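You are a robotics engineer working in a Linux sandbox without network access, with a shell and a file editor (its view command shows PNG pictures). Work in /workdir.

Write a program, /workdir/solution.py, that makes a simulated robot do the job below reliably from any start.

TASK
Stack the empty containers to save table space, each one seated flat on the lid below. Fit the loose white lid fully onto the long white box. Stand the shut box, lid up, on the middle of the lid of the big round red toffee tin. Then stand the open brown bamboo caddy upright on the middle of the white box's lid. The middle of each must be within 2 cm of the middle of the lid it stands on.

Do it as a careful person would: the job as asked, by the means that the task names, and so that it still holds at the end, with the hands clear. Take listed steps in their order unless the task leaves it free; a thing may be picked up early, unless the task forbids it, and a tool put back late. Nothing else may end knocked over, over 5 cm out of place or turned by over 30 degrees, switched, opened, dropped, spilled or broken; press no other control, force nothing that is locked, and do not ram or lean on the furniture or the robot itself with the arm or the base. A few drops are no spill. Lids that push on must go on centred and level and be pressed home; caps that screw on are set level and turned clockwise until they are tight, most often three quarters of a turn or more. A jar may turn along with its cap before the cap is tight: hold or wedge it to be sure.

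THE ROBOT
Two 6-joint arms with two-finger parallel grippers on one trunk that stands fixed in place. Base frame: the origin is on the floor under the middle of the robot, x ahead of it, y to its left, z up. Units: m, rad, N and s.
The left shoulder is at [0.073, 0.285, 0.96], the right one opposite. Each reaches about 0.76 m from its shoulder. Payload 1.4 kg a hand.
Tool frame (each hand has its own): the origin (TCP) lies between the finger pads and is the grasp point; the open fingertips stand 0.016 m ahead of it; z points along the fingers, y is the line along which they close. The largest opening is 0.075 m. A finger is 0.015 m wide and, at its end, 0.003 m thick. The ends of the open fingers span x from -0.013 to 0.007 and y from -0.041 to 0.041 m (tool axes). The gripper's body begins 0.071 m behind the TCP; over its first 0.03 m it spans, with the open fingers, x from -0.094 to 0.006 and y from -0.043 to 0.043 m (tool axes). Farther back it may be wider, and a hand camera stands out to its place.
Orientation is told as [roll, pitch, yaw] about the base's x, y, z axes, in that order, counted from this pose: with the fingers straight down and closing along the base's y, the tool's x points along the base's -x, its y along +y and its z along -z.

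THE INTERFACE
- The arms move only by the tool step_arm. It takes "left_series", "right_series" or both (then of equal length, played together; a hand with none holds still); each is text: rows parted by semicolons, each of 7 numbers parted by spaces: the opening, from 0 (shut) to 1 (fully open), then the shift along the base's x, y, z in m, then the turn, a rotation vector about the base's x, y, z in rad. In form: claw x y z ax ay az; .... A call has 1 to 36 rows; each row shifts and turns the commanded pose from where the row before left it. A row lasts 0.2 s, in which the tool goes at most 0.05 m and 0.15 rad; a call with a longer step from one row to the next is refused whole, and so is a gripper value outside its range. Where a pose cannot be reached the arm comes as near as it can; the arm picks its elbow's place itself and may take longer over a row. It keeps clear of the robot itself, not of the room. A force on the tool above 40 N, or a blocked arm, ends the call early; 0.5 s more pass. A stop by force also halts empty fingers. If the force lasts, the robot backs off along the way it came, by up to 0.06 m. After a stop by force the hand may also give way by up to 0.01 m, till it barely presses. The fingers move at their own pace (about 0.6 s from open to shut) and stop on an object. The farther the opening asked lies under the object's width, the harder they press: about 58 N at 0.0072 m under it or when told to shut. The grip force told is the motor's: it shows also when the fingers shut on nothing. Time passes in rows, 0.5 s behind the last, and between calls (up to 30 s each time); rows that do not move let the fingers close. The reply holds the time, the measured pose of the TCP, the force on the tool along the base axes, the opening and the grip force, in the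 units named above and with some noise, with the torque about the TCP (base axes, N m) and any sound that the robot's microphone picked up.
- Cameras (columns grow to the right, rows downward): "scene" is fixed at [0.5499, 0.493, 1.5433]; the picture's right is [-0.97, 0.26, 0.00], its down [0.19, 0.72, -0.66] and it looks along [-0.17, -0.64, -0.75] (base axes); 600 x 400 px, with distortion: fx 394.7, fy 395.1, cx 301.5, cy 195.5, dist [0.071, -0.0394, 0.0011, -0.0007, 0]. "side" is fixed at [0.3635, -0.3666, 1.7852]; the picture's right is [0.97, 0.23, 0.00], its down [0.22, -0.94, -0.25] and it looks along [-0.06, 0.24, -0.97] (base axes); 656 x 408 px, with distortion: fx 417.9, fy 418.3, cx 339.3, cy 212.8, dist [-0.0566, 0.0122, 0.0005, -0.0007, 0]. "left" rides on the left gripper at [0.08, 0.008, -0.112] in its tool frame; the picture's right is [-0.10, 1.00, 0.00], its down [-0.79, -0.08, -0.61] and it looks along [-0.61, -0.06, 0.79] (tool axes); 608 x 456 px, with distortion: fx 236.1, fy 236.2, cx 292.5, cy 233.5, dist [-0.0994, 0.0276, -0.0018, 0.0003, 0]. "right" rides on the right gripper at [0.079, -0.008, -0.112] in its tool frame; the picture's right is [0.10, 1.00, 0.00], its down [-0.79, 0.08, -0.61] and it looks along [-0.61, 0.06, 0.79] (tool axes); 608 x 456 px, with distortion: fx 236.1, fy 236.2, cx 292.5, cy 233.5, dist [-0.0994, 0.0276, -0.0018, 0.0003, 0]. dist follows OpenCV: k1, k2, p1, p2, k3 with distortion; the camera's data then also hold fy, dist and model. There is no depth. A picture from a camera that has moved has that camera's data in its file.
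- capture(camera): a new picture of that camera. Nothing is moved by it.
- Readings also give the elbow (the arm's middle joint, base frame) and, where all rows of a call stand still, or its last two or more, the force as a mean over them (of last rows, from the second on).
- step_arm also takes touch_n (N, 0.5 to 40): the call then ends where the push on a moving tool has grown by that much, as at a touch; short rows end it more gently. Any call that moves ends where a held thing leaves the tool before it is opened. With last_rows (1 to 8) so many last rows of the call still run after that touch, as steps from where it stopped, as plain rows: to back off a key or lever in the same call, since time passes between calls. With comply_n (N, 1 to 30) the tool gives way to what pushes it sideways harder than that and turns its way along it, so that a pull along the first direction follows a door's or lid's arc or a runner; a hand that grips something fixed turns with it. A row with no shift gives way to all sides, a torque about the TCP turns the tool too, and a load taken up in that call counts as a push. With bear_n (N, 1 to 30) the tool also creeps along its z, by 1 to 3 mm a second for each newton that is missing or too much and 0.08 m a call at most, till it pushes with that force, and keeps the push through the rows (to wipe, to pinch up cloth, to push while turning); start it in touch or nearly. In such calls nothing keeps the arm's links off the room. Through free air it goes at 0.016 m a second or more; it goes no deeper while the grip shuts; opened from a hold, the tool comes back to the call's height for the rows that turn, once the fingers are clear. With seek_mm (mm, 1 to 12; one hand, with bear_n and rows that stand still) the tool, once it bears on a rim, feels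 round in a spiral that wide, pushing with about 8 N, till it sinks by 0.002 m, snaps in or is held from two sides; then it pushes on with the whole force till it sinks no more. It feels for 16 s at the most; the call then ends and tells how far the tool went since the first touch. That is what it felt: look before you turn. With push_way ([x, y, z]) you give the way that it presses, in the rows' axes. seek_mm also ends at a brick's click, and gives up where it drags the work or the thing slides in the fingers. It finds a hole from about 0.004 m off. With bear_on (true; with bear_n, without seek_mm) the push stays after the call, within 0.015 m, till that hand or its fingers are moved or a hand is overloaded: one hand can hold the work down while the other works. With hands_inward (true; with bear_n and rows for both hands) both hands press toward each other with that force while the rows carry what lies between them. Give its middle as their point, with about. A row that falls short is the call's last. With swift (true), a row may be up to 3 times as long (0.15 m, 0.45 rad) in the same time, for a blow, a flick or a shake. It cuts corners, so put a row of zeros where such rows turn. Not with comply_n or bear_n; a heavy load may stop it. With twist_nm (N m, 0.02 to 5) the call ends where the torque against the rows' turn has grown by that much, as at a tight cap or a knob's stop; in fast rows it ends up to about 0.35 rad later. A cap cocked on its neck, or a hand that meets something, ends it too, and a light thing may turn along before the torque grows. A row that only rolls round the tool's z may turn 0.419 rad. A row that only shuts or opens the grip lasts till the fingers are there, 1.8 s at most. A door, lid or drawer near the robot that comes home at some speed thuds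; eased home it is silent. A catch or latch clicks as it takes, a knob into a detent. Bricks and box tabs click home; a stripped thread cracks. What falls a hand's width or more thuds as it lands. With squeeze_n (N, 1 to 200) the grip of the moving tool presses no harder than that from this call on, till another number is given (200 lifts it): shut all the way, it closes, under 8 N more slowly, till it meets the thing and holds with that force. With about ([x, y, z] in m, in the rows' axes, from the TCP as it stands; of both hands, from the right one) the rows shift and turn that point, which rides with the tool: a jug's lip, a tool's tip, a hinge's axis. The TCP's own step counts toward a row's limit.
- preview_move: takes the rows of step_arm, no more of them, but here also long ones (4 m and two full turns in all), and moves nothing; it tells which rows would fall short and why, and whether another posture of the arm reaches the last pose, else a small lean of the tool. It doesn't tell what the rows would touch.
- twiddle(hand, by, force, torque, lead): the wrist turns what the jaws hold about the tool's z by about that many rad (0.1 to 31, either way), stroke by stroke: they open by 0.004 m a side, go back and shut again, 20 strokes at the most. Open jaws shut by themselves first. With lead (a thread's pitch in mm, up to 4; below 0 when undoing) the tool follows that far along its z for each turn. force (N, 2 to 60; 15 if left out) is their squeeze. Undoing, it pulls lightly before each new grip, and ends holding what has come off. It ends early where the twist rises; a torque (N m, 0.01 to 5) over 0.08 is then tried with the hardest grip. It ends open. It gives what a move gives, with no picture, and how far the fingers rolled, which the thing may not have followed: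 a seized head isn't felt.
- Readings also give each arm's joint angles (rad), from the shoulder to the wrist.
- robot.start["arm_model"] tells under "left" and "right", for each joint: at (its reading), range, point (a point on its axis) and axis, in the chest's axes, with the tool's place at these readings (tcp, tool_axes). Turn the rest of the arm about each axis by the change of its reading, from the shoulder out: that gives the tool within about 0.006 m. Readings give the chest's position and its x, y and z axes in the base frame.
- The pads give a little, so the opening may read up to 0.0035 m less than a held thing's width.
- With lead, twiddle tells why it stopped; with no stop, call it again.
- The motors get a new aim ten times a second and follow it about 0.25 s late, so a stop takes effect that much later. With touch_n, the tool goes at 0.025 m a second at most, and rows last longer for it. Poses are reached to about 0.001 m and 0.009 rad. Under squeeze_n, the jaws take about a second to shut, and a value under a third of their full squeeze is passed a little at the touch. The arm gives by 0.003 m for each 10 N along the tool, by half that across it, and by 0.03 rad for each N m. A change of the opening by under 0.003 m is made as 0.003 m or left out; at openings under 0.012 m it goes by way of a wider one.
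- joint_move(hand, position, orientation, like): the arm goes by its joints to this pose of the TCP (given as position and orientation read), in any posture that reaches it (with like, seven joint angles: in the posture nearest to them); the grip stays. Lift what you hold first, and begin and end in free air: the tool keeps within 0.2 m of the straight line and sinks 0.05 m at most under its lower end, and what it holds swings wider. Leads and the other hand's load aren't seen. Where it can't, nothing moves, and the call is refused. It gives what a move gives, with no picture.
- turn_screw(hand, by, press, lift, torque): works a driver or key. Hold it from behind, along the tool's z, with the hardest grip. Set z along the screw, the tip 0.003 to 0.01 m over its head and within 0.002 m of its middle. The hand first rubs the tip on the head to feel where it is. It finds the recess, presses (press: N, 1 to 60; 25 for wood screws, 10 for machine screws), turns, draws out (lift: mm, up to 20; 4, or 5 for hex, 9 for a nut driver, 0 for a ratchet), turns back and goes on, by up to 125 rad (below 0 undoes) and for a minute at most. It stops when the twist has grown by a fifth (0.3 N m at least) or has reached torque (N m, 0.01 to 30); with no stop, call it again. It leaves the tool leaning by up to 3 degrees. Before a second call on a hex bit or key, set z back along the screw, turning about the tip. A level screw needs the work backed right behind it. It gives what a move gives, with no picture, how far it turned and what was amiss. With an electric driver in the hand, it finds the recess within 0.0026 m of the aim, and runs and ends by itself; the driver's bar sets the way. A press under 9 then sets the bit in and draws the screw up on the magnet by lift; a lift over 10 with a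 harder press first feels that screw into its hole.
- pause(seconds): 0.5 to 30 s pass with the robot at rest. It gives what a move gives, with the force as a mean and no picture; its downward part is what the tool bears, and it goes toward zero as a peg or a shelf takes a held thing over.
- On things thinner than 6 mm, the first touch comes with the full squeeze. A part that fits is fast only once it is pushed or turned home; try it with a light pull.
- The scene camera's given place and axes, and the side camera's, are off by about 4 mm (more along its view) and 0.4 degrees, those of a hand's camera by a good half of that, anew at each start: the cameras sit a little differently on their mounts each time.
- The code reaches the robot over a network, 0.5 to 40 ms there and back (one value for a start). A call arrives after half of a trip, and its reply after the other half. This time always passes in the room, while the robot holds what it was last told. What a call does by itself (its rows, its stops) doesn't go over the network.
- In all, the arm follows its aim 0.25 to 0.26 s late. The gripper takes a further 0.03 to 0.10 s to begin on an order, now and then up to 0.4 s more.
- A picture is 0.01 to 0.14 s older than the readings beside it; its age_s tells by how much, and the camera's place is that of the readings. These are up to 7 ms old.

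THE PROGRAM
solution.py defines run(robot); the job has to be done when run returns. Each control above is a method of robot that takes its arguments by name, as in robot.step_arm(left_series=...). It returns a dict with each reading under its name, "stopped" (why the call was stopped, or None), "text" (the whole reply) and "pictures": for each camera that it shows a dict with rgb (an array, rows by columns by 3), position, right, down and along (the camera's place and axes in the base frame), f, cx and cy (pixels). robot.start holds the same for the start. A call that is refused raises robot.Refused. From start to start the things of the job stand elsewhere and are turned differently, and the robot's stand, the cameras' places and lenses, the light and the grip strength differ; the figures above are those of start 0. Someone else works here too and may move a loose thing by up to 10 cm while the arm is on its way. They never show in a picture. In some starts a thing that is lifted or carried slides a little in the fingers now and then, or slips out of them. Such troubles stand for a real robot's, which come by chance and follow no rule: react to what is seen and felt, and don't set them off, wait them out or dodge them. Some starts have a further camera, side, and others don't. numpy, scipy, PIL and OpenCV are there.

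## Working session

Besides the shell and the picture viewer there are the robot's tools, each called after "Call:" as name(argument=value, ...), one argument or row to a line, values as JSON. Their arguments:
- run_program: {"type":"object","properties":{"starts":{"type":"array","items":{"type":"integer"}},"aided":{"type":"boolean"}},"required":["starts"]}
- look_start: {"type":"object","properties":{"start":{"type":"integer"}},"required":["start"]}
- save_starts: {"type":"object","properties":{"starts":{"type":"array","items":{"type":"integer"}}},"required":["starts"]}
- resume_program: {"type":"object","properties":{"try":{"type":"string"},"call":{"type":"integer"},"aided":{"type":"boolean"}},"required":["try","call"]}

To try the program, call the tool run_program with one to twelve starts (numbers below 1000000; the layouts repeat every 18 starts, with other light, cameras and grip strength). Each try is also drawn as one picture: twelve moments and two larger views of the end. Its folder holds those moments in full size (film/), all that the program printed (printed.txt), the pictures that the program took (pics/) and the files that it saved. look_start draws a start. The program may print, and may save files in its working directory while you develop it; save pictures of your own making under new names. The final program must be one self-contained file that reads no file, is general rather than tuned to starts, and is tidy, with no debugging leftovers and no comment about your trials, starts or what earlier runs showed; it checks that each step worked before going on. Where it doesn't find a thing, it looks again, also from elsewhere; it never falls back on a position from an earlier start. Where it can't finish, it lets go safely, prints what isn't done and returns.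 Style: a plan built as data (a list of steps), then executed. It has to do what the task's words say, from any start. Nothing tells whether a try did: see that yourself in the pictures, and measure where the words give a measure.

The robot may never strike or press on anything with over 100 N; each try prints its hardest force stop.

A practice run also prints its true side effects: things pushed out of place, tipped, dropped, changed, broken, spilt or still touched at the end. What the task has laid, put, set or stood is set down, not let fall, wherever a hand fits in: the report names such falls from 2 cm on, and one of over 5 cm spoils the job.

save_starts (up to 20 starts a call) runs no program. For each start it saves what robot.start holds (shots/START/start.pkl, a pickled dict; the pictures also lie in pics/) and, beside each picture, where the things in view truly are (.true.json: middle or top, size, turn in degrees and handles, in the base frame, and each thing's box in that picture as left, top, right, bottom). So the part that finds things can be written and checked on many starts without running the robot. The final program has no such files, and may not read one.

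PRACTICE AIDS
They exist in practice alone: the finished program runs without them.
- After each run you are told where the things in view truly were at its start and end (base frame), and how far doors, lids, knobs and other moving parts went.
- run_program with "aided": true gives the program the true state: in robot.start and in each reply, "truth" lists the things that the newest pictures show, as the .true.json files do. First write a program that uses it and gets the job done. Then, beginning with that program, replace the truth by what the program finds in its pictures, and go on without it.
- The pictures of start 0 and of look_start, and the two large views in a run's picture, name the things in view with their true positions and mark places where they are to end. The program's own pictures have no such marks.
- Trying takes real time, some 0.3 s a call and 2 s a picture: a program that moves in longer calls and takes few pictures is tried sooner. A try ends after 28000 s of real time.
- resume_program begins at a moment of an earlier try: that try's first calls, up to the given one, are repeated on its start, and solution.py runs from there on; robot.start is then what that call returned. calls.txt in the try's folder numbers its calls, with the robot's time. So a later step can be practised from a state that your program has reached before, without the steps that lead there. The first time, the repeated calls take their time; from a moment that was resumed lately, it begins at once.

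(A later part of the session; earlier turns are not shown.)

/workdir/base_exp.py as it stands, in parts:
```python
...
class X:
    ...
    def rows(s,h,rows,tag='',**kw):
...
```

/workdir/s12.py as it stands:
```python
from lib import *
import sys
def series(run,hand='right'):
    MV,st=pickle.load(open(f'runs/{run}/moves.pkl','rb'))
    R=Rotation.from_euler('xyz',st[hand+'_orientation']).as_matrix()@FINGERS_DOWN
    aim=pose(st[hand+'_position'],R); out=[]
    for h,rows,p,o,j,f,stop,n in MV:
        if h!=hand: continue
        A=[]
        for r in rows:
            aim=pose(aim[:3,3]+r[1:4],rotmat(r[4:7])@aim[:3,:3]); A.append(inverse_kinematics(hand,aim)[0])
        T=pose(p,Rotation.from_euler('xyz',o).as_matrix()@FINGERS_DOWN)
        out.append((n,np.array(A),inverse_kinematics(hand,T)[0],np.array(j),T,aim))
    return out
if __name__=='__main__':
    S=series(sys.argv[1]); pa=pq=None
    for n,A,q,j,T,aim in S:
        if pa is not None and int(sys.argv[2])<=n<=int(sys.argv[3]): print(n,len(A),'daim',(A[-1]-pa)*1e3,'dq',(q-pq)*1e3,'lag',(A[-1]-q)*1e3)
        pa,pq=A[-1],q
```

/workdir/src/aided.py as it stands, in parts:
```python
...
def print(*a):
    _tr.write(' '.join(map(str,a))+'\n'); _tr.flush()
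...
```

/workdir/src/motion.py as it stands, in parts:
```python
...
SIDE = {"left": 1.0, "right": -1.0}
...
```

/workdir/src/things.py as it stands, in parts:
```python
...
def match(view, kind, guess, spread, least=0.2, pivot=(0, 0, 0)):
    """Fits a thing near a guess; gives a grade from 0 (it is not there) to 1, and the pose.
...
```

```bash
cd /workdir && cat > s14.py <<'EOF'
from s12 import *
import re
for run in sys.argv[1:]:
    MV,st=pickle.load(open(f'runs/{run}/moves.pkl','rb')); rows={m[-1]:m[1] for m in MV}
    clk={0:0}
    for l in open(f'runs/{run}/calls.txt'):
        m=re.match(r'\s*(\d+)\s+([\d.]+)',l)
        if m: clk[int(m[1])]=float(m[2])
    for hand in SIDE:
      prev=None
      for n,A,q,j,T,aim in series(run,hand):
        lag=(aim-T)[:3,3]*1e3; r=rows[n]; still=not np.abs(r[:,1:]).any()
        extra=clk[n]-clk[n-1]-0.2*len(r)-0.5
        if prev is not None and (still or norm(lag)>9 or norm(prev)>9): print(run[-2:],hand[0],n,'STILL' if still else '     ','claw %.2f'%r[0,0],'rows',len(r),'extra %.1f'%extra,prev,'->',lag,'%.1f'%norm(lag))
        prev=lag
EOF
python s14.py 024_start13 | head -70
```

```text
13 r 16 STILL claw 0.00 rows 3 extra 1.6 [3.8 1.6 4.2] -> [-0.7 -0.8 -0.5] 1.2
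13 r 24       claw 0.00 rows 6 extra 0.2 [-2.5 -3.  -6.1] -> [-5.5 -3.1 -9.2] 11.2
13 r 25       claw 0.00 rows 1 extra 0.0 [-5.5 -3.1 -9.2] -> [ 0.1 -1.7  1.6] 2.3
13 r 28       claw 0.00 rows 4 extra -0.0 [-4.4 -0.8 -0.9] -> [ -6.2  -4.  -10.5] 12.8
13 r 29       claw 0.00 rows 2 extra -0.0 [ -6.2  -4.  -10.5] -> [-2.6 -4.3 -0.5] 5.0
13 r 30       claw 0.00 rows 3 extra 0.1 [-2.6 -4.3 -0.5] -> [-4.5 -3.8 -9.3] 11.0
13 r 31       claw 0.00 rows 3 extra 1.0 [-4.5 -3.8 -9.3] -> [-2.3 -0.6 -3.3] 4.1
13 r 35       claw 0.00 rows 5 extra 0.1 [-3.9 -0.6 -4.3] -> [-5.2  1.5 -7.4] 9.1
13 r 36       claw 0.00 rows 6 extra 0.0 [-5.2  1.5 -7.4] -> [ -7.6   0.8 -11. ] 13.4
13 r 37       claw 0.00 rows 2 extra -0.0 [ -7.6   0.8 -11. ] -> [ -6.4   0.8 -14. ] 15.4
13 r 38       claw 0.00 rows 4 extra -0.0 [ -6.4   0.8 -14. ] -> [ -4.4   0.4 -14. ] 14.7
13 r 40       claw 0.00 rows 7 extra 0.1 [ -4.4   0.4 -14. ] -> [ 2.5  0.4 12.1] 12.3
13 r 41       claw 0.00 rows 2 extra -0.0 [ 2.5  0.4 12.1] -> [1.7 0.1 7.8] 8.0
13 r 48       claw 0.00 rows 1 extra 0.0 [1.3 0.2 7.4] -> [4.2 2.2 9.6] 10.8
13 r 49       claw 0.00 rows 4 extra -0.0 [4.2 2.2 9.6] -> [-1.8  0.5 -4.4] 4.8
13 r 62       claw 0.00 rows 4 extra 0.1 [-2.  -0.2 -7.3] -> [-2.5  0.9 -9.7] 10.0
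13 r 64       claw 0.00 rows 7 extra 0.1 [-2.5  0.9 -9.7] -> [2.2 0.7 8.6] 8.9
13 r 79       claw 0.00 rows 6 extra 0.0 [-4.9 -0.5 -6.7] -> [ -6.7  -1.3 -10. ] 12.1
13 r 80       claw 0.00 rows 2 extra 0.1 [ -6.7  -1.3 -10. ] -> [ -3.6  -0.9 -12.3] 12.9
13 r 81       claw 0.00 rows 4 extra -0.0 [ -3.6  -0.9 -12.3] -> [ -3.3  -1.8 -15.1] 15.5
13 r 83       claw 0.00 rows 7 extra 0.1 [ -3.3  -1.8 -15.1] -> [ 4.4 -0.7 13.9] 14.6
13 r 84       claw 0.00 rows 2 extra 0.0 [ 4.4 -0.7 13.9] -> [3.2 1.1 5.9] 6.8
13 r 105 STILL claw 1.00 rows 3 extra 0.8 [-1.3  1.7 -3.8] -> [-1.4  2.1 -4. ] 4.7
13 r 106       claw 1.00 rows 3 extra -0.0 [-1.4  2.1 -4. ] -> [ 5.8  1.6 11.9] 13.3
13 r 107       claw 1.00 rows 6 extra 0.0 [ 5.8  1.6 11.9] -> [ 4.5  0.8 13. ] 13.7
13 r 108       claw 1.00 rows 6 extra 0.1 [ 4.5  0.8 13. ] -> [0.7 0.4 9.5] 9.5
13 r 110 STILL claw 0.80 rows 3 extra 1.0 [0.7 0.4 9.5] -> [2.4 0.9 9.8] 10.1
13 r 111       claw 0.80 rows 18 extra 0.0 [2.4 0.9 9.8] -> [2.5 1.5 8.2] 8.7
13 r 123       claw 0.80 rows 11 extra -0.0 [ 4.1 -0.1 -1.8] -> [ 7.7 -0.4 11.8] 14.1
13 r 124       claw 0.80 rows 11 extra 0.1 [ 7.7 -0.4 11.8] -> [ 5.2  1.4 10.7] 12.0
13 r 126 STILL claw 0.00 rows 3 extra 4.9 [ 5.2  1.4 10.7] -> [ 2.3 -0.9 -6.8] 7.2
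13 r 131       claw 0.00 rows 9 extra 0.2 [ 3.2  0.1 -6.8] -> [ -0.9  -0.9 -11.4] 11.5
13 r 133       claw 0.00 rows 2 extra 0.2 [ -0.9  -0.9 -11.4] -> [ 2.2 -2.8 -0.9] 3.7
13 r 137       claw 0.00 rows 4 extra 0.1 [ 1.6 -3.8 -0.2] -> [ -2.   -3.2 -11.8] 12.4
13 r 138       claw 0.00 rows 2 extra 0.1 [ -2.   -3.2 -11.8] -> [ 0.4 -2.7 -8.7] 9.1
13 r 139       claw 0.00 rows 2 extra 0.0 [ 0.4 -2.7 -8.7] -> [ 3.1 -2.5 -8.6] 9.4
13 r 140       claw 0.00 rows 2 extra 0.0 [ 3.1 -2.5 -8.6] -> [  1.1  -3.1 -10.1] 10.6
13 r 141       claw 0.00 rows 2 extra 0.1 [  1.1  -3.1 -10.1] -> [ -4.   -2.9 -15.5] 16.3
13 r 142       claw 0.00 rows 3 extra -0.0 [ -4.   -2.9 -15.5] -> [ -4.1  -4.3 -18.1] 19.0
13 r 143       claw 0.00 rows 2 extra 0.0 [ -4.1  -4.3 -18.1] -> [ -4.3  -4.7 -22.9] 23.7
13 r 144       claw 0.00 rows 2 extra 0.1 [ -4.3  -4.7 -22.9] -> [ -4.4  -4.8 -26.7] 27.5
13 r 145       claw 0.00 rows 2 extra 0.0 [ -4.4  -4.8 -26.7] -> [ -4.3  -4.7 -17.4] 18.5
13 r 146       claw 0.00 rows 7 extra 0.0 [ -4.3  -4.7 -17.4] -> [ 4.1 -2.8  1.9] 5.3
13 r 147 STILL claw 1.00 rows 3 extra 0.5 [ 4.1 -2.8  1.9] -> [ 4.1 -2.8  1. ] 5.0
13 r 150       claw 1.00 rows 11 extra 0.2 [ 1.5 -1.6 -2. ] -> [ 5.6  0.9 -8.1] 9.9
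13 r 152       claw 1.00 rows 10 extra 0.2 [ 5.6  0.9 -8.1] -> [  0.5   1.2 -10.2] 10.3
13 r 154       claw 1.00 rows 1 extra 0.3 [  0.5   1.2 -10.2] -> [ 3.   0.1 -0.8] 3.1
13 r 156       claw 1.00 rows 7 extra 0.2 [ 3.   0.1 -0.8] -> [  0.4  -1.6 -10.6] 10.8
13 r 157       claw 1.00 rows 5 extra 0.1 [  0.4  -1.6 -10.6] -> [  0.9  -1.  -11.1] 11.2
13 r 158       claw 1.00 rows 2 extra -0.0 [  0.9  -1.  -11.1] -> [ -0.4  -1.8 -11.3] 11.4
13 r 159 STILL claw 0.00 rows 3 extra 0.6 [ -0.4  -1.8 -11.3] -> [ 1.1 -1.8 -9.5] 9.7
13 r 160       claw 0.00 rows 6 extra 0.1 [ 1.1 -1.8 -9.5] -> [ 6.7 -2.   4.7] 8.4
13 r 172       claw 0.00 rows 4 extra 0.0 [ 5.4 -2.7 -6.1] -> [ 2.7 -4.7 -9.4] 10.8
13 r 173       claw 0.00 rows 3 extra 0.1 [ 2.7 -4.7 -9.4] -> [  2.8  -2.1 -10. ] 10.6
13 r 174       claw 0.00 rows 1 extra -0.0 [  2.8  -2.1 -10. ] -> [ 2.9 -1.9 -5.2] 6.3
13 r 175 STILL claw 1.00 rows 3 extra 1.1 [ 2.9 -1.9 -5.2] -> [ 2.2 -2.5 -4.9] 6.0
13 r 176       claw 1.00 rows 3 extra -0.0 [ 2.2 -2.5 -4.9] -> [ 4.3 -0.7 12.6] 13.4
13 r 177       claw 1.00 rows 13 extra 0.1 [ 4.3 -0.7 12.6] -> [ 4.4 -1.  11.8] 12.6
13 r 178       claw 1.00 rows 5 extra 0.0 [ 4.4 -1.  11.8] -> [-0.5 -2.8  5.8] 6.5
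13 r 183 STILL claw 0.53 rows 3 extra 2.9 [-0.8 -5.5 -0.3] -> [ 0.2 -4.9  0.5] 4.9
13 r 198 STILL claw 0.00 rows 3 extra 1.6 [3.4 1.4 6.5] -> [ 2.4 -0.7  3.8] 4.6
13 r 199       claw 0.00 rows 6 extra -0.0 [ 2.4 -0.7  3.8] -> [ 5.1  3.3 15.4] 16.6
13 r 200       claw 0.00 rows 3 extra 0.0 [ 5.1  3.3 15.4] -> [ 5.5  3.8 15.9] 17.3
13 r 202       claw 0.00 rows 15 extra 0.0 [ 5.5  3.8 15.9] -> [2.1 0.4 8.6] 8.9
13 r 214       claw 0.00 rows 7 extra 0.4 [ 3.4 -0.6 -0.1] -> [ 0.8 -1.7 10. ] 10.2
13 r 215       claw 0.00 rows 2 extra 0.0 [ 0.8 -1.7 10. ] -> [ 1.4 -2.1 12.8] 13.1
13 r 216       claw 0.00 rows 2 extra 0.1 [ 1.4 -2.1 12.8] -> [ 4.4 -1.4 14.8] 15.5
13 r 217       claw 0.00 rows 1 extra -0.0 [ 4.4 -1.4 14.8] -> [ 6.9  0.6 11. ] 13.0
13 r 218       claw 0.00 rows 2 extra -0.0 [ 6.9  0.6 11. ] -> [ 2.8 -1.1  9.4] 9.8
13 r 219       claw 0.00 rows 3 extra 0.0 [ 2.8 -1.1  9.4] -> [ 2.4 -1.1 11.1] 11.4
```

```bash
cd /workdir && cat > s14.py <<'EOF'
from s12 import *
import re
for run in sys.argv[1:]:
    MV,st=pickle.load(open(f'runs/{run}/moves.pkl','rb')); rows={m[-1]:m[1] for m in MV}; F={m[-1]:m[5] for m in MV}
    clk={0:0}; kind={}
    for l in open(f'runs/{run}/calls.txt'):
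        m=re.match(r'\s*(\d+)\s+([\d.]+) s (\w+)',l)
        if m: clk[int(m[1])]=float(m[2]); kind[int(m[1])]=m[3]
    for hand in SIDE:
      prev=None; pc=1; pj=None
      for n,A,q,j,T,aim in series(run,hand):
        lag=(aim-T)[:3,3]*1e3; r=rows[n]; still=not np.abs(r[:,1:]).any()
        extra=clk[n]-clk[n-1]-0.2*len(r)-0.5
        if prev is not None and kind[n-1]=='step_arm' and ((extra>0.35 and not still) or (still and norm(lag-prev)>3)): print(run[-2:],hand[0],n,'STILL' if still else '     ','claw %.1f>%.1f'%(pc,r[0,0]),'rows',len(r),'extra %.1f'%extra,prev,'->',lag,'move',r[:,1:4].sum(0)*1e3,'f',F[n])
        prev=lag; pc=r[0,0]
EOF
python s14.py $(ls runs | grep -E '^024_') | cut -c1-170 | head -60
```

```text
13 r 16 STILL claw 1.0>0.0 rows 3 extra 1.6 [3.8 1.6 4.2] -> [-0.7 -0.8 -0.5] move [0. 0. 0.] f [-0.6, -0.7, -1.6]
13 r 31       claw 0.0>0.0 rows 3 extra 1.0 [-4.5 -3.8 -9.3] -> [-2.3 -0.6 -3.3] move [ 5.3 -2.6  0.8] f [-0.3, 0.3, 1.2]
13 r 53       claw 0.0>0.0 rows 3 extra 0.9 [1.3 0.9 7.1] -> [ 2.6 -1.   2.6] move [-0.2 -9.2 -4.6] f [-0.1, 0.3, -0.6]
13 r 72       claw 0.0>0.0 rows 2 extra 1.0 [-2.3  0.1 -8.6] -> [-0.3 -0.1 -0.2] move [ 0.5 -8.5  2.3] f [-0.7, 1.0, 2.7]
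13 r 118       claw 0.8>0.8 rows 1 extra 0.8 [ 0.8 -0.7 -2.8] -> [ 0.3 -1.8 -0.4] move [-1.7 -4.4  1.5] f [3.3, 0.2, 0.2]
13 r 148       claw 1.0>1.0 rows 36 extra 0.8 [ 4.1 -2.8  1. ] -> [ 1.5 -1.6 -2. ] move [-90.9 -52.4  49.6] f [5.5, 0.4, 2.3]
13 r 198 STILL claw 0.5>0.0 rows 3 extra 1.6 [3.4 1.4 6.5] -> [ 2.4 -0.7  3.8] move [0. 0. 0.] f [1.4, 1.7, -0.2]
20 r 81       claw 1.0>1.0 rows 1 extra 0.8 [ 0.8  1.4 -7.3] -> [ 0.2  0.3 -1.3] move [ 0.  -2.5  6.6] f [-2.4, 0.5, -0.9]
20 r 95       claw 0.0>0.0 rows 2 extra 1.1 [-4.3 -0.3 -9.3] -> [-3.1  0.4  0. ] move [-1.5  1.3 -4.9] f [5.2, 2.3, 1.6]
20 r 176       claw 0.0>0.0 rows 2 extra 1.0 [ 1.1  0.2 10.1] -> [-1.5  0.3  1.5] move [-0.5  3.6 -7.4] f [-4.3, -2.0, -4.2]
21 r 30       claw 0.0>0.0 rows 4 extra 0.6 [ 0.7 -2.   4.1] -> [-2.5 -3.5 -4.8] move [ -3.1  -2.2 -23.6] f [4.0, 0.4, -0.1]
21 r 32       claw 0.0>0.0 rows 3 extra 0.5 [ 0.1  0.7 -2.4] -> [-0.2 -0.6 -2.2] move [ 0.7  2.6 -2.6] f [-1.7, -1.3, 0.1]
21 r 59 STILL claw 1.0>0.0 rows 3 extra 1.0 [ 3.1  0.4 -2.4] -> [-1.6 -0.1 -2.6] move [0. 0. 0.] f [-2.4, 0.2, -0.1]
21 r 63       claw 0.0>0.0 rows 22 extra 0.9 [ 1.7 -0.2  8.7] -> [-0.1 -0.1 -2.5] move [ 60.4 256.2 -10.8] f [4.1, 1.8, 1.4]
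21 r 70       claw 0.0>0.0 rows 2 extra 0.5 [ 0.4  0.4 -4.1] -> [-0.9 -0.4 -3.6] move [-1.2 -0.9 -6.6] f [4.8, 4.1, 1.6]
21 r 73       claw 0.0>0.0 rows 3 extra 0.6 [-0.  -1.9  1.5] -> [ -3.3  -4.4 -11.4] move [ -3.1  -1.9 -13.9] f [4.9, 4.7, 2.3]
22 r 69 STILL claw 0.0>1.0 rows 3 extra 1.3 [ 0.1 -0.7 -7.1] -> [1.9 0.4 1. ] move [0. 0. 0.] f [1.6, 0.9, 0.6]
22 r 155 STILL claw 0.0>0.2 rows 3 extra 0.3 [ 6.1  1.7 19.7] -> [ 3.5  1.4 16.9] move [0. 0. 0.] f [0.7, 0.3, -1.8]
22 r 175       claw 0.5>0.5 rows 3 extra 0.9 [ 2.2  0.5 12.1] -> [3.4 0.9 1.5] move [  1.3   1.5 -18.3] f [-5.2, -2.5, -1.3]
23 l 123 STILL claw 0.5>0.0 rows 3 extra 1.4 [ 2.7 -1.7  9. ] -> [0.6 0.1 5.4] move [0. 0. 0.] f [0.6, -0.2, 0.0]
23 r 28       claw 0.0>0.0 rows 3 extra 0.5 [-1.2  0.4 -4.8] -> [-0.3  0.6 -4.3] move [ 0.3  2.4 -3.1] f [-1.3, -1.1, 1.7]
24 r 19 STILL claw 1.0>0.0 rows 3 extra 1.9 [ 2.5  0.8 -0.6] -> [-0.3 -0.5  0.2] move [0. 0. 0.] f [0.8, 1.7, 2.5]
24 r 31       claw 0.0>0.0 rows 1 extra 0.6 [-2.9 -0.5  0.4] -> [-0.9  1.7  6.7] move [-0.4  3.6  6.1] f [2.6, 0.1, -1.8]
24 r 41       claw 0.0>0.0 rows 2 extra 0.9 [-0.1  0.7  0.9] -> [1.  0.1 1. ] move [-3.4 -0.9 -5.7] f [-2.3, -1.1, 0.5]
24 r 70 STILL claw 0.0>1.0 rows 3 extra 1.4 [1.5 2.3 9.2] -> [-1.3  0.8 -0.4] move [0. 0. 0.] f [-1.0, -0.4, -0.8]
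24 r 95 STILL claw 0.0>1.0 rows 3 extra 1.6 [ -3.3  -3.  -12.3] -> [ -1.   -3.1 -10. ] move [0. 0. 0.] f [-8.9, -6.4, 0.0]
25 r 108       claw 0.0>0.0 rows 3 extra 0.7 [  1.6   0.6 -10.3] -> [ -1.4   1.7 -12.9] move [-1.7  3.1 -3. ] f [7.1, 3.7, 4.8]
25 r 154 STILL claw 0.0>0.2 rows 3 extra 1.1 [ 2.8  3.1 -4.7] -> [ 3.9 -0.9 -4. ] move [0. 0. 0.] f [-3.0, -1.8, 0.5]
26 l 217       claw 0.5>0.5 rows 15 extra 1.0 [-2.8  3.7 -0.6] -> [1.2 0.4 1.1] move [-250.7  235.8  -64.7] f [2.3, -1.2, 3.2]
26 r 110 STILL claw 0.0>1.0 rows 3 extra 0.2 [-1.  -3.  -5.2] -> [ 1.1 -2.1 -3. ] move [0. 0. 0.] f [-3.4, -2.7, 1.6]
26 r 171       claw 0.5>0.5 rows 5 extra 0.8 [ 347.   539.3 -767.4] -> [ 347.8  538.5 -767.5] move [ -6.1 -42.5 -91.2] f [-0.2, 0.8, 0.3]
27 l 119 STILL claw 0.5>0.0 rows 3 extra 2.5 [2.5 0.9 5.1] -> [ 1.2 -0.2  2.2] move [0. 0. 0.] f [-1.8, -0.7, -1.8]
27 r 24       claw 0.0>0.0 rows 4 extra 0.6 [ 0.9 -2.1  4.1] -> [-0.9 -2.2 -3.8] move [ -3.2  -1.2 -24.5] f [-0.9, 0.8, 3.8]
27 r 42 STILL claw 0.0>1.0 rows 3 extra 1.1 [-0.5 -1.4 -4.1] -> [-2.7 -0.5 -0.7] move [0. 0. 0.] f [0.1, 1.3, 1.2]
27 r 84 STILL claw 1.0>0.0 rows 3 extra 2.9 [ 3.1  0.3 12.7] -> [1.  0.4 3.7] move [0. 0. 0.] f [-5.4, 1.7, -0.7]
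27 r 85       claw 0.0>0.0 rows 6 extra 0.4 [1.  0.4 3.7] -> [-1.3  1.1  2.3] move [ 0.3  0.  20.7] f [3.6, -0.5, -2.2]
27 r 88       claw 0.0>0.0 rows 23 extra 0.9 [-2.3  0.4  3.5] -> [-4.1  2.6 -7.3] move [ 39.9 267.9 -10.2] f [0.1, -0.9, -0.8]
27 r 90       claw 0.0>0.0 rows 1 extra 0.4 [-1.3  1.9  5.9] -> [-2.   3.5  8.1] move [-0.1  3.2  9.7] f [-8.3, -5.9, -1.6]
27 r 97       claw 0.0>0.0 rows 1 extra 1.1 [ -2.7  -1.3 -10.4] -> [-1.   0.3 -3.6] move [0.6 0.7 5. ] f [-2.0, -1.4, -1.5]
28 r 86 STILL claw 0.0>1.0 rows 3 extra 1.0 [-0.3  1.4 -2.3] -> [1.5 1.5 1.6] move [0. 0. 0.] f [-3.5, -0.9, -0.7]
28 r 132 STILL claw 0.0>1.0 rows 3 extra 0.6 [ 3.7  1.4 10.2] -> [3.7 1.8 7. ] move [0. 0. 0.] f [-1.1, -0.2, -0.5]
29 l 123       claw 0.0>0.0 rows 2 extra 0.9 [ 2.4 -2.7  9.4] -> [-0.5 -1.4 -0.4] move [ -0.3  -2.3 -10.7] f [-5.9, 3.2, -2.6]
29 l 126 STILL claw 0.0>0.3 rows 3 extra 0.6 [ 1.  -0.6 10.2] -> [ 3.2 -1.7 12.4] move [0. 0. 0.] f [-0.8, 1.0, -0.5]
29 r 46 STILL claw 0.0>1.0 rows 3 extra 1.3 [-3.  -2.9 -9.4] -> [ 3.  -0.2  6. ] move [0. 0. 0.] f [-7.1, -2.8, 0.3]
29 r 74       claw 0.0>0.0 rows 1 extra 1.0 [ 1.7 -2.1  4.8] -> [ 0.  -2.1 -1.7] move [-0.1  2.7  0.5] f [-4.4, -4.2, -1.6]
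```

```bash
cd /workdir && cat > s15.py <<'EOF'
from s12 import *
import re
D=[]
for run in sys.argv[1:]:
    MV,st=pickle.load(open(f'runs/{run}/moves.pkl','rb')); rows={m[-1]:m[1] for m in MV}; F={m[-1]:m[5] for m in MV}
    clk={0:0}; kind={0:''}
    for l in open(f'runs/{run}/calls.txt'):
        m=re.match(r'\s*(\d+)\s+([\d.]+) s (\w+)',l)
        if m: clk[int(m[1])]=float(m[2]); kind[int(m[1])]=m[3]
    for hand in SIDE:
      prev=None; pf=None; pq=None
      for n,A,q,j,T,aim in series(run,hand):
        lag=(aim-T)[:3,3]*1e3; r=rows[n]; still=not np.abs(r[:,1:]).any()
        extra=clk[n]-clk[n-1]-0.2*len(r)-0.5
        if prev is not None and norm(lag)<40 and not still and kind[n-1]=='step_arm': D.append(dict(run=run,n=n,extra=extra,prev=prev,lag=lag,f=np.array(F[n]),pf=np.array(pf),move=r[:,1:4].sum(0)*1e3,last=r[-1,1:4]*1e3,rot=r[:,4:].sum(0),rows=len(r),dq=(q-pq)*1e3))
        prev=lag; pf=F[n]; pq=q
pickle.dump(D,open('D.pkl','wb'))
ex=np.array([d['extra'] for d in D]); print(len(D),np.histogram(ex,[-1,.15,.3,.5,.7,.9,1.2,2,9])[0])
for d in D:
    if d['extra']>.75: print(d['run'][-2:],d['n'],'%.1f'%d['extra'],'prev',d['prev'],'lag',d['lag'],'move',d['move'],'rot',d['rot']*1e3,'pf',d['pf'],'f',d['f'])
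print('quiet, no settle:')
k=0
for d in D:
    if d['extra']<.3 and norm(d['f'])<1.6 and norm(d['lag'])>4:
        k+=1
        if k<12: print(d['run'][-2:],d['n'],'prev',d['prev'],'lag',d['lag'],'move',d['move'],'pf',d['pf'],'f',d['f'])
print(k)
EOF
python s15.py $(ls runs | grep -E '^024_') | cut -c1-200
```

```text
861 [798  37   2   8   8   8   0   0]
13 31 1.0 prev [-4.5 -3.8 -9.3] lag [-2.3 -0.6 -3.3] move [ 5.3 -2.6  0.8] rot [ 43.  -11.2  11.8] pf [-4.3  0.2  1.7] f [-0.3  0.3  1.2]
13 53 0.9 prev [1.3 0.9 7.1] lag [ 2.6 -1.   2.6] move [-0.2 -9.2 -4.6] rot [ 2.1 16.7 -2.4] pf [ 5.2  0.7 -1.5] f [-0.1  0.3 -0.6]
13 72 1.0 prev [-2.3  0.1 -8.6] lag [-0.3 -0.1 -0.2] move [ 0.5 -8.5  2.3] rot [ 7.4 -5.1 -0.5] pf [ 1.4 -0.5  2.2] f [-0.7  1.   2.7]
13 118 0.8 prev [ 0.8 -0.7 -2.8] lag [ 0.3 -1.8 -0.4] move [-1.7 -4.4  1.5] rot [ -6.    4.3 -10.8] pf [ 4.8 -0.1  0.9] f [3.3 0.2 0.2]
13 148 0.8 prev [ 4.1 -2.8  1. ] lag [ 1.5 -1.6 -2. ] move [-90.9 -52.4  49.6] rot [ 468.6 -762.3 3010.6] pf [ 1.  -0.1 -2.1] f [5.5 0.4 2.3]
20 81 0.8 prev [ 0.8  1.4 -7.3] lag [ 0.2  0.3 -1.3] move [ 0.  -2.5  6.6] rot [ -1.4 -13.9  -1.8] pf [-4.4 -0.4  0.8] f [-2.4  0.5 -0.9]
20 95 1.1 prev [-4.3 -0.3 -9.3] lag [-3.1  0.4  0. ] move [-1.5  1.3 -4.9] rot [-11.8  -0.3   9.6] pf [-1.9 -1.7  1.3] f [5.2 2.3 1.6]
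20 176 1.0 prev [ 1.1  0.2 10.1] lag [-1.5  0.3  1.5] move [-0.5  3.6 -7.4] rot [-1.3 10.6 17.3] pf [3.6 1.5 2. ] f [-4.3 -2.  -4.2]
21 63 0.9 prev [ 1.7 -0.2  8.7] lag [-0.1 -0.1 -2.5] move [ 60.4 256.2 -10.8] rot [  -8.4   23.  -936.5] pf [-0.9 -0.2 -1.5] f [4.1 1.8 1.4]
22 175 0.9 prev [ 2.2  0.5 12.1] lag [3.4 0.9 1.5] move [  1.3   1.5 -18.3] rot [-6.8 20.  -8. ] pf [2.7 1.3 0.6] f [-5.2 -2.5 -1.3]
24 41 0.9 prev [-0.1  0.7  0.9] lag [1.  0.1 1. ] move [-3.4 -0.9 -5.7] rot [-1.6  5.7 -3.4] pf [-4.1 -0.7 -0.6] f [-2.3 -1.1  0.5]
26 217 1.0 prev [-2.8  3.7 -0.6] lag [1.2 0.4 1.1] move [-250.7  235.8  -64.7] rot [ 448.8  490.1 -253.3] pf [ 6.  -3.4  2.3] f [ 2.3 -1.2  3.2]
27 88 0.9 prev [-2.3  0.4  3.5] lag [-4.1  2.6 -7.3] move [ 39.9 267.9 -10.2] rot [   0.4   11.6 -952.1] pf [ 3.7 -0.9 -1.4] f [ 0.1 -0.9 -0.8]
27 97 1.1 prev [ -2.7  -1.3 -10.4] lag [-1.   0.3 -3.6] move [0.6 0.7 5. ] rot [ 4.9 -7.   0. ] pf [-7.  -5.7  0.2] f [-2.  -1.4 -1.5]
29 123 0.9 prev [ 2.4 -2.7  9.4] lag [-0.5 -1.4 -0.4] move [ -0.3  -2.3 -10.7] rot [ 8.6 12.3  1. ] pf [ 5.4 -2.3  1.9] f [-5.9  3.2 -2.6]
29 74 1.0 prev [ 1.7 -2.1  4.8] lag [ 0.  -2.1 -1.7] move [-0.1  2.7  0.5] rot [-5.8 -9.3  5.8] pf [5.4 3.8 1.1] f [-4.4 -4.2 -1.6]
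quiet, no settle:
13 20 prev [-0.8 -1.2  0.3] lag [-3.1 -4.  -4.7] move [ 43. -18. -11.] pf [ 0.4  0.2 -2.2] f [-0.9 -0.1  0.1]
13 54 prev [ 2.6 -1.   2.6] lag [-0.6 -0.8 -5.3] move [-2.6 -2.7 -8.9] pf [-0.1  0.3 -0.6] f [1.1 0.8 0.5]
13 140 prev [ 3.1 -2.5 -8.6] lag [  1.1  -3.1 -10.1] move [ 0.  -1.5 -2.6] pf [-5.2 -1.2  0.3] f [-0.9 -0.7  0.9]
13 197 prev [ 1.5 -3.5 -5.6] lag [3.4 1.4 6.5] move [ 0.8  6.8 13.4] pf [-2.  -1.5  1.5] f [ 0.9  0.3 -0.5]
20 79 prev [-3.3  1.  -9.1] lag [ -4.3  -0.1 -10. ] move [ -2.4  -2.7 -20.6] pf [-2.8 -0.1  2.1] f [1.2 0.1 1. ]
20 164 prev [ 2.   1.2 10.6] lag [3.3 1.1 3.9] move [  2.9  -0.7 -12.2] pf [1.9 0.9 0.7] f [0.1 0.7 0.3]
20 167 prev [ 2.  -0.1 11.3] lag [2.4 1.7 3.3] move [  1.3   2.8 -12.2] pf [4.4 1.9 2.2] f [0.9 0.2 1.1]
20 171 prev [2.4 1.1 8.3] lag [ 2.8  0.1 10.1] move [ 0.5 -2.6 -1.1] pf [3.2 1.3 1.9] f [ 0.3 -0.6  0.3]
21 39 prev [ 0.2 -1.9 -3.4] lag [-3.6 -2.7 -6.2] move [-3.1 -0.9 -6.2] pf [-7.5 -1.1 -0.4] f [0.8 0.1 0.7]
21 71 prev [-0.9 -0.4 -3.6] lag [0.7 0.6 7.2] move [ 1.4  2.1 10.7] pf [4.8 4.1 1.6] f [0.  0.  0.6]
21 78 prev [ 1.3 -0.7  8.8] lag [ 2.  -0.3 15.5] move [ 0.7  0.5 54.9] pf [-2.8 -1.2 -1.1] f [-0.3 -0.2 -1.5]
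31
```

```bash
cd /workdir && grep -v ' survey ' runs/024_start20/trace.txt | awk '/PLAN caddy/{f=1} f' | cut -c1-170 | grep -v 'locate tin' | sed -n '1p;12,62p'
```

```text
138.1 PLAN caddy right lean 45 y-0.043 [401.5 178.3 748.8] y38.2 t0.0 -> [547.6 -64.  910.6] y25.8 t0.0 margins 0.76 [0.39, 0.59]
153.4     mv r c119 [439.1 134.2 874.1] err [-0.3 -0.2  2.4] f [0.  0.8 2.4] 
154.6     mv r c120 [437.  133.9 862.6] err [-2.4 -0.5 -4.1] f [-2.1 -0.7  1.3] 
155.5     mv r c121 [439.9 133.8 865.9] err [ 0.5 -0.6 -0.8] f [ 0.9  2.  -2.2] 
158.0   grip right 0 gap 0.0078
159.8     mv r c123 [437.2 131.  872. ] err [ -2.6  -3.2 -13.7] f [-2.7 -2.5 -3.5] 
161.1     mv r c124 [439.  134.5 886.2] err [-0.8  0.3  0.5] f [ 0.2  0.3 -4.7] 
161.1   #35 right match caddy g0.53 [399.9 168.3 769. ] y38.4 t5.4 d [ 4.9 -4.7  1.7] TRUE [408. 171. 838.] y65 t0
161.1   hold caddy [88.8 41.1 82.6] [ 1.4 46.8 -0.4] gap 0.0078
164.7     mv r c126 [ 425.   117.4 1031.8] err [2.4 1.7 7. ] f [-3.  -3.3 -2.8] 
165.4     mv r c127 [ 424.1  115.6 1027.6] err [ 1.5 -0.1  2.8] f [4.3 5.8 1.9] 
170.5     mv r c128 [ 575.4 -112.  1019.6] err [-0.2 -1.7 -4.1] f [-7.9 -1.4 -4.1] 
171.2     mv r c129 [ 574.6 -111.2 1020.1] err [-1.  -0.9 -3.6] f [10.   3.6  2.4] 
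172.0     mv r c130 [ 576.1 -110.6 1022.2] err [ 0.5 -0.3 -1.5] f [-6.4 -1.5 -5. ] 
172.0   #36 right match caddy g0.79 [564.1 -53.6 903.6] y24.7 t9.9 d [16.4 10.7 -2.6] TRUE [562. -65. 974.] y52 t9
172.0   hold caddy [77.  43.3 98.2] [-0.6 37.5  0.6] gap 0.0062
174.8     mv l c132 [ 373.2   66.1 1088.3] err [-0.3 -1.6 -1.7] f [-0.3  1.9 -0.9] 
174.8   #37 scene locate caddy g0.41 [568.1 -67.3 907.7] y26.1 t0.4 d [21.3 -1.3 -1. ] TRUE [562. -65. 974.] y52 t9
174.8   #38 side locate caddy g0.00 [549.6 -53.9 909.6] y26.1 t0.1 d [ 7.4 -9.8 -0.2] TRUE [562. -65. 974.] y52 t9
174.8   #39 left locate caddy g0.00 [567.1 -50.6 897.4] y26.5 t1.8 d [10.7 -5.5  0.9] TRUE [562. -65. 974.] y52 t9
174.8   TRI caddy [19.1 -2.4 88.7] y26.1 t0.2 TRUE [-2.  0. 35.] [ 12. -15. 154.]
177.6     mv r c136 [ 565.6 -104.9 1025.7] err [0.7 0.3 0.5] f [-9.6 -3.3 -5.1] 
177.6   #40 right match caddy g0.81 [539.  -60.4 904. ] y25.9 t4.8 d [ 0.2  0.1 -0.2] TRUE [546. -67. 975.] y53 t1
177.6   hold caddy [76.9 43.3 98.5] [-0.5 37.2  1. ] gap 0.0062
177.6   #41 scene locate caddy g0.48 [547.4 -71.2 906.4] y26.1 t0.4 d [ 1.3 -2.9  0. ] TRUE [546. -67. 975.] y53 t1
177.6   #42 side locate caddy g0.00 [542.2 -63.6 907.4] y26.2 t0.1 d [ -0.4 -19.5  -0.6] TRUE [546. -67. 975.] y53 t1
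177.6   #43 left locate caddy g0.83 [555.7 -62.7 890.4] y24.3 t1.7 d [ -0.7 -17.8  -5.9] TRUE [546. -67. 975.] y53 t1
177.6   TRI caddy [ -4.7 -15.9  84.7] y24.3 t0.1 TRUE [-2.  0. 35.] [ -4. -17. 155.]
177.6 LETGO : the caddy cannot be brought that far
180.8     mv l c141 [ 301.5  300.3 1021.3] err [1.5 0.3 1.3] f [ 3.  -0.4  2.5] 
184.1     mv r c143 [ 520.1 -123.8 1058.5] err [ 1.1 -1.1  2.6] f [11.   4.2  5.4] 
185.6     mv r c144 [ 489.5 -136.  1088.5] err [-2.6 -1.5  0. ] f [8.  3.7 5.7] 
187.3     mv r c145 [ 443.7 -153.1 1120.9] err [0.9 0.7 2.4] f [5.4 3.1 4.4] 
188.3     mv r c146 [ 443.5 -153.3 1119.7] err [-0.2 -0.2  1.8] f [6.5 2.7 4.6] T
189.4     mv r c147 [ 442.1 -153.8 1113.3] err [-1.6 -0.7 -1.6] f [4.2 1.3 2.4] T
190.3     mv r c148 [ 442.  -153.  1110.9] err [-1.7  0.1 -1. ] f [4.6 1.  3.3] T
191.3     mv r c149 [ 442.2 -153.8 1107.9] err [-1.5 -0.7 -1. ] f [4.4 1.9 2.4] T
192.3     mv r c150 [ 441.6 -153.5 1104.1] err [-2.1 -0.4 -1.8] f [7.4 2.4 6.6] T
193.3     mv r c151 [ 440.3 -153.1 1101.9] err [-3.4  0.  -1. ] f [6.9 0.9 4.1] T
194.2     mv r c152 [ 441.5 -154.8 1099.5] err [-2.2 -1.7 -0.4] f [3.5 1.7 3.7] T
195.2     mv r c153 [ 441.8 -153.5 1096.2] err [-1.9 -0.4 -0.7] f [4.4 0.6 2.4] T
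196.1     mv r c154 [ 442.  -154.5 1092.9] err [-1.7 -1.4 -1. ] f [4.5 1.6 3. ] T
197.0     mv r c155 [ 441.4 -153.3 1089.5] err [-2.3 -0.2 -1.4] f [3.  0.6 2.4] T
197.9     mv r c156 [ 441.5 -154.8 1086.1] err [-2.2 -1.7 -1.8] f [1.3 1.3 0.1] T
198.8     mv r c157 [ 441.4 -153.2 1083.4] err [-2.3 -0.1 -1.5] f [3.3 0.4 2.7] T
199.8     mv r c158 [ 441.1 -154.8 1081. ] err [-2.6 -1.7 -0.9] f [4.1 1.7 1.8] T
200.7     mv r c159 [ 441.  -154.3 1077.6] err [-2.7 -1.2 -1.3] f [3.8 1.5 1.7] T
201.6     mv r c160 [ 442.1 -153.9 1075.3] err [-1.6 -0.8 -0.6] f [4.6 1.2 1.9] T
202.5     mv r c161 [ 441.5 -153.5 1072.7] err [-2.2 -0.4 -0.2] f [2.6 0.6 1.3] T
203.4     mv r c162 [ 441.  -154.1 1068.3] err [-2.7 -1.  -1.6] f [6.5 2.4 3.8] T
204.4     mv r c163 [ 440.2 -153.9 1066.2] err [-3.5 -0.8 -0.7] f [1.9 0.9 0.7] T
205.5     mv r c164 [ 441.8 -154.6 1060.7] err [-1.9 -1.5 -3.2] f [0.1 0.7 0.3] T
```

```bash
cd /workdir && grep -v ' survey ' runs/024_start26/trace.txt | awk '/PLAN caddy/{f=1} f' | cut -c1-190 | grep -v 'locate tin' | head -32; grep -h 'PLAN caddy' runs/02[24]_*/trace.txt | cut -c1-170
```

```text
149.1 PLAN caddy right lean 55 y-0.043 [366.4 269.  749.7] y45.3 t0.0 -> [556.8   8.6 923.4] y31.8 t0.0 margins 0.56 [0.39, 0.57]
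153.6   grip right 0.04 gap 0.0398
156.7     mv r c120 [339.3 176.6 978.3] err [ 2.6 -0.7  0.5] f [ 0.4 -0.5  2.8] 
156.7   #30 right locate caddy g0.83 [374.8 268.6 759.5] y46.2 t4.1 d [ 8.4 -0.4  9.8] TRUE [369. 261. 818.] y-134 t0
158.6     mv r c122 [374.5 219.4 946.2] err [-0.8 -0.4  1.3] f [-0.7  2.9  0.2] 
158.6   #31 right locate caddy g0.73 [377.6 262.8 760.3] y44.9 t3.7 d [ 2.8 -5.9  0.7] TRUE [369. 261. 818.] y-134 t0
159.6     mv r c124 [374.4 219.4 946. ] err [-26.2 -17.   18.7] f [-1.9 -1.9  0.2] 
159.6   #32 right locate caddy g0.73 [377.4 262.4 759.9] y45.2 t3.7 d [-0.2 -0.4 -0.3] TRUE [369. 261. 818.] y-134 t0
160.5     mv r c126 [374.4 219.4 946. ] err [-26. -17.  19.] f [-2.2 -2.  -0.2] 
160.5   #33 right locate caddy g0.73 [377.4 262.5 759.9] y45.3 t3.7 d [0. 0. 0.] TRUE [369. 261. 818.] y-134 t0
161.4     mv r c128 [374.4 219.4 946. ] err [-26. -17.  19.] f [-1.1 -3.   0.2] 
161.4   #34 right locate caddy g0.73 [377.4 262.4 760. ] y45.2 t3.7 d [-0.  -0.1  0. ] TRUE [369. 261. 818.] y-134 t0
162.2     mv r c130 [374.4 219.4 946. ] err [-26.1 -17.   18.9] f [-2.2 -2.5  1. ] 
162.2   #35 right locate caddy g0.73 [377.4 262.4 759.9] y45.2 t3.7 d [ 0.  0. -0.] TRUE [369. 261. 818.] y-134 t0
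163.1     mv r c132 [374.4 219.4 946. ] err [-26.  -17.   34.9] f [-2.7 -2.9  0.1] 
163.8     mv r c133 [374.4 219.4 946. ] err [-26.  -17.   54.9] f [-1.3 -2.8 -0.3] 
164.8     mv r c134 [374.4 219.4 946. ] err [-26.  -17.   59.9] f [-1.6 -3.1  0.2] 
166.1     mv r c135 [374.4 219.4 946. ] err [-26.  -17.   59.9] f [-1.9 -1.9  0.6] 
167.2     mv r c136 [374.4 219.4 946. ] err [-26.  -17.   59.9] f [-2.  -3.4  0. ] 
168.7     mv r c137 [374.4 219.4 946. ] err [-26.  -17.   59.9] f [-1.6 -2.7  0.2] 
168.7 LETGO : the right hand is held up
169.9     mv r c138 [374.9 218.8 966.6] err [ 0.5 -0.6 -3.4] f [ 0.   0.9 -2.1] 
174.8     mv r c139 [ 301.5 -298.5 1026.2] err [1.5 1.5 6.2] f [2.8 1.  1.3] 
174.8   grip left 0.075 gap 0.0751
176.1   grip right 0.075 gap 0.0748
176.1   TRI shut box [ 2.5  1.6 -0.1] y-152.9 t0.0 TRUE [ 4.  2. 35.] [-181.  261.   -2.]
176.1 INSPECT {'shut box': '[ 2.5  1.6 -0.1] y-152.9 t0.0'} TRUE [ 4.  2. 35.] [-181.  261.   -2.]
176.1 SURVEY None {'tin': '[548.4   5.  748.2] y-0.0 t0.1', 'caddy': '[365.6 269.3 748.9] y0.2 t0.1', 'shut box': '[551.    6.7 827. ] y-152.9 t0.1'}
176.1 PLAN caddy right lean 55 y0.043 [365.6 269.3 748.9] y75.2 t0.0 -> [551.1   6.7 916. ] y32.0 t0.0 margins 0.56 [0.48, 0.66]
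182.2   grip right 0.04 gap 0.0398
186.9     mv r c146 [299.3 197.1 974.6] err [-2.3 -0.  -2.3] f [2.4 1.9 1.1] 
186.9   #40 right locate caddy g0.85 [380.2 282.  768.5] y76.5 t5.2 d [14.6 12.7 19.7] TRUE [369. 261. 818.] y-134 t0
138.6 PLAN caddy left lean 50 y0.043 [459.1 233.6 748.8] y-22.6 t0.0 -> [497.1 -60.  918.8] y-39.5 t0.0 margins 0.54 [0.36, 0.55]
189.8 PLAN caddy left lean 50 y-0.043 [460.  231.2 747.5] y-7.5 t0.0 -> [495.8 -60.1 918.4] y-39.6 t0.0 margins 0.40 [0.37, 0.56]
101.7 PLAN caddy right lean 55 y-0.043 [405.4 157.1 750.5] y43.9 t0.0 -> [559.6  -7.1 908.7] y30.4 t0.0 margins 1.25 [0.52, 0.69]
169.1 PLAN caddy left lean 50 y0.043 [379.5 228.4 741.5] y-63.0 t0.0 -> [550.4  55.6 922.5] y-26.5 t0.0 margins 0.71 [0.49, 0.68]
126.7 PLAN caddy left lean 45 y0.043 [434.  243.5 748.3] y-22.1 t0.0 -> [499.4  -6.4 919.8] y-34.9 t0.0 margins 0.50 [0.39, 0.59]
136.7 PLAN caddy left lean 45 y-0.043 [480.5 219.1 740.1] y-22.1 t0.0 -> [499.4  -6.4 919.8] y-34.9 t0.0 margins 0.68 [0.39, 0.59]
184.7 PLAN caddy right lean 45 y-0.043 [511.4   1.8 884.8] y11.8 t0.0 -> [498.6  -6.5 916. ] y33.8 t0.0 margins 0.61 [0.47, 0.68]
115.7 PLAN caddy right lean 55 y-0.043 [423.9 196.5 748.6] y47.9 t0.0 -> [554.2   0.2 915.3] y31.3 t0.0 margins 0.82 [0.49, 0.67]
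111.2 PLAN caddy left lean 50 y-0.043 [483.9 333.9 747.5] y-0.7 t0.0 -> [557.8  60.7 922.2] y-25.7 t0.0 margins 0.51 [0.45, 0.65]
276.4 PLAN caddy right lean 45 y-0.043 [403.6 165.9 749.4] y47.5 t0.0 -> [545.9 -61.  911.1] y26.2 t0.0 margins 0.80 [0.39, 0.59]
144.1 PLAN caddy left lean 55 y-0.043 [533.  223.3 748.5] y-13.1 t0.0 -> [566.2   2.9 927.9] y-30.4 t0.0 margins 0.83 [0.35, 0.53]
186.0 PLAN caddy left lean 55 y0.043 [538.2 151.4 749. ] y-21.1 t0.0 -> [556.6  10.6 913.4] y-30.2 t0.0 margins 1.12 [0.53, 0.71]
145.2 PLAN caddy right lean 55 y-0.043 [368.4 259.9 749.3] y51.6 t0.0 -> [555.6  -5.9 925.8] y30.7 t0.0 margins 0.61 [0.45, 0.63]
106.9 PLAN caddy left lean 50 y0.043 [371.5 205.2 749.4] y-57.5 t0.0 -> [557.3  66.3 918. ] y-25.2 t0.0 margins 0.46 [0.5, 0.69]
249.5 PLAN caddy right lean 50 y-0.043 [333.1  88.4 749. ] y45.7 t0.0 -> [558.2 -50.9 921.4] y26.6 t0.0 margins 0.95 [0.42, 0.61]
138.1 PLAN caddy right lean 45 y-0.043 [401.5 178.3 748.8] y38.2 t0.0 -> [547.6 -64.  910.6] y25.8 t0.0 margins 0.76 [0.39, 0.59]
107.1 PLAN caddy left lean 50 y0.043 [423.2 255.8 749.3] y-37.6 t0.0 -> [548.1  51.8 917.2] y-27.0 t0.0 margins 0.55 [0.52, 0.71]
159.9 PLAN caddy right lean 60 y-0.043 [395.4 126.3 751.2] y49.8 t0.0 -> [604.9 -45.6 920.5] y25.0 t0.0 margins 1.18 [0.47, 0.64]
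214.8 PLAN caddy right lean 60 y0.043 [619.6 -47.1 888.5] y32.2 t0.0 -> [604.7 -49.8 916.2] y24.7 t0.0 margins 0.57 [0.51, 0.68]
140.6 PLAN caddy left lean 55 y-0.043 [528.4 212.6 748.8] y-20.7 t0.0 -> [557.6  13.9 921.4] y-29.9 t0.0 margins 0.77 [0.49, 0.68]
132.2 PLAN caddy left lean 40 y-0.043 [451.2 289.7 748.3] y-19.2 t0.0 -> [506.2  51.  921.7] y-29.2 t0.0 margins 0.56 [0.36, 0.57]
143.5 PLAN caddy left lean 40 y0.043 [501.3 314.  746.4] y-19.1 t0.0 -> [506.2  51.  921.7] y-29.2 t0.0 margins 1.20 [0.36, 0.57]
137.4 PLAN caddy right lean 45 y-0.043 [351.2 191.8 748.6] y37.2 t0.0 -> [544.6 -58.3 915.7] y26.5 t0.0 margins 0.92 [0.36, 0.56]
148.7 PLAN caddy right lean 45 y0.043 [361.2 152.3 751.5] y37.1 t0.0 -> [544.6 -58.3 915.7] y26.5 t0.0 margins 0.84 [0.36, 0.56]
149.1 PLAN caddy right lean 55 y-0.043 [366.4 269.  749.7] y45.3 t0.0 -> [556.8   8.6 923.4] y31.8 t0.0 margins 0.56 [0.39, 0.57]
176.1 PLAN caddy right lean 55 y0.043 [365.6 269.3 748.9] y75.2 t0.0 -> [551.1   6.7 916. ] y32.0 t0.0 margins 0.56 [0.48, 0.66]
211.3 PLAN caddy left lean 50 y0.043 [365.5 269.3 748.7] y-59.7 t0.0 -> [550.4   7.2 913.6] y-30.8 t0.0 margins 0.68 [0.35, 0.53]
136.5 PLAN caddy left lean 45 y0.043 [366.4 206.2 749.2] y-52.4 t0.0 -> [543.6  54.8 920.9] y-26.9 t0.0 margins 0.43 [0.33, 0.53]
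220.5 PLAN caddy right lean 50 y-0.043 [403.3 157.9 752.2] y44.9 t0.0 -> [549.6  -6.2 914.3] y31.0 t0.0 margins 1.06 [0.34, 0.53]
102.1 PLAN caddy left lean 50 y0.043 [381.6 234.9 749.2] y-56.8 t0.0 -> [552.3  58.3 921. ] y-26.2 t0.0 margins 0.61 [0.49, 0.69]
```

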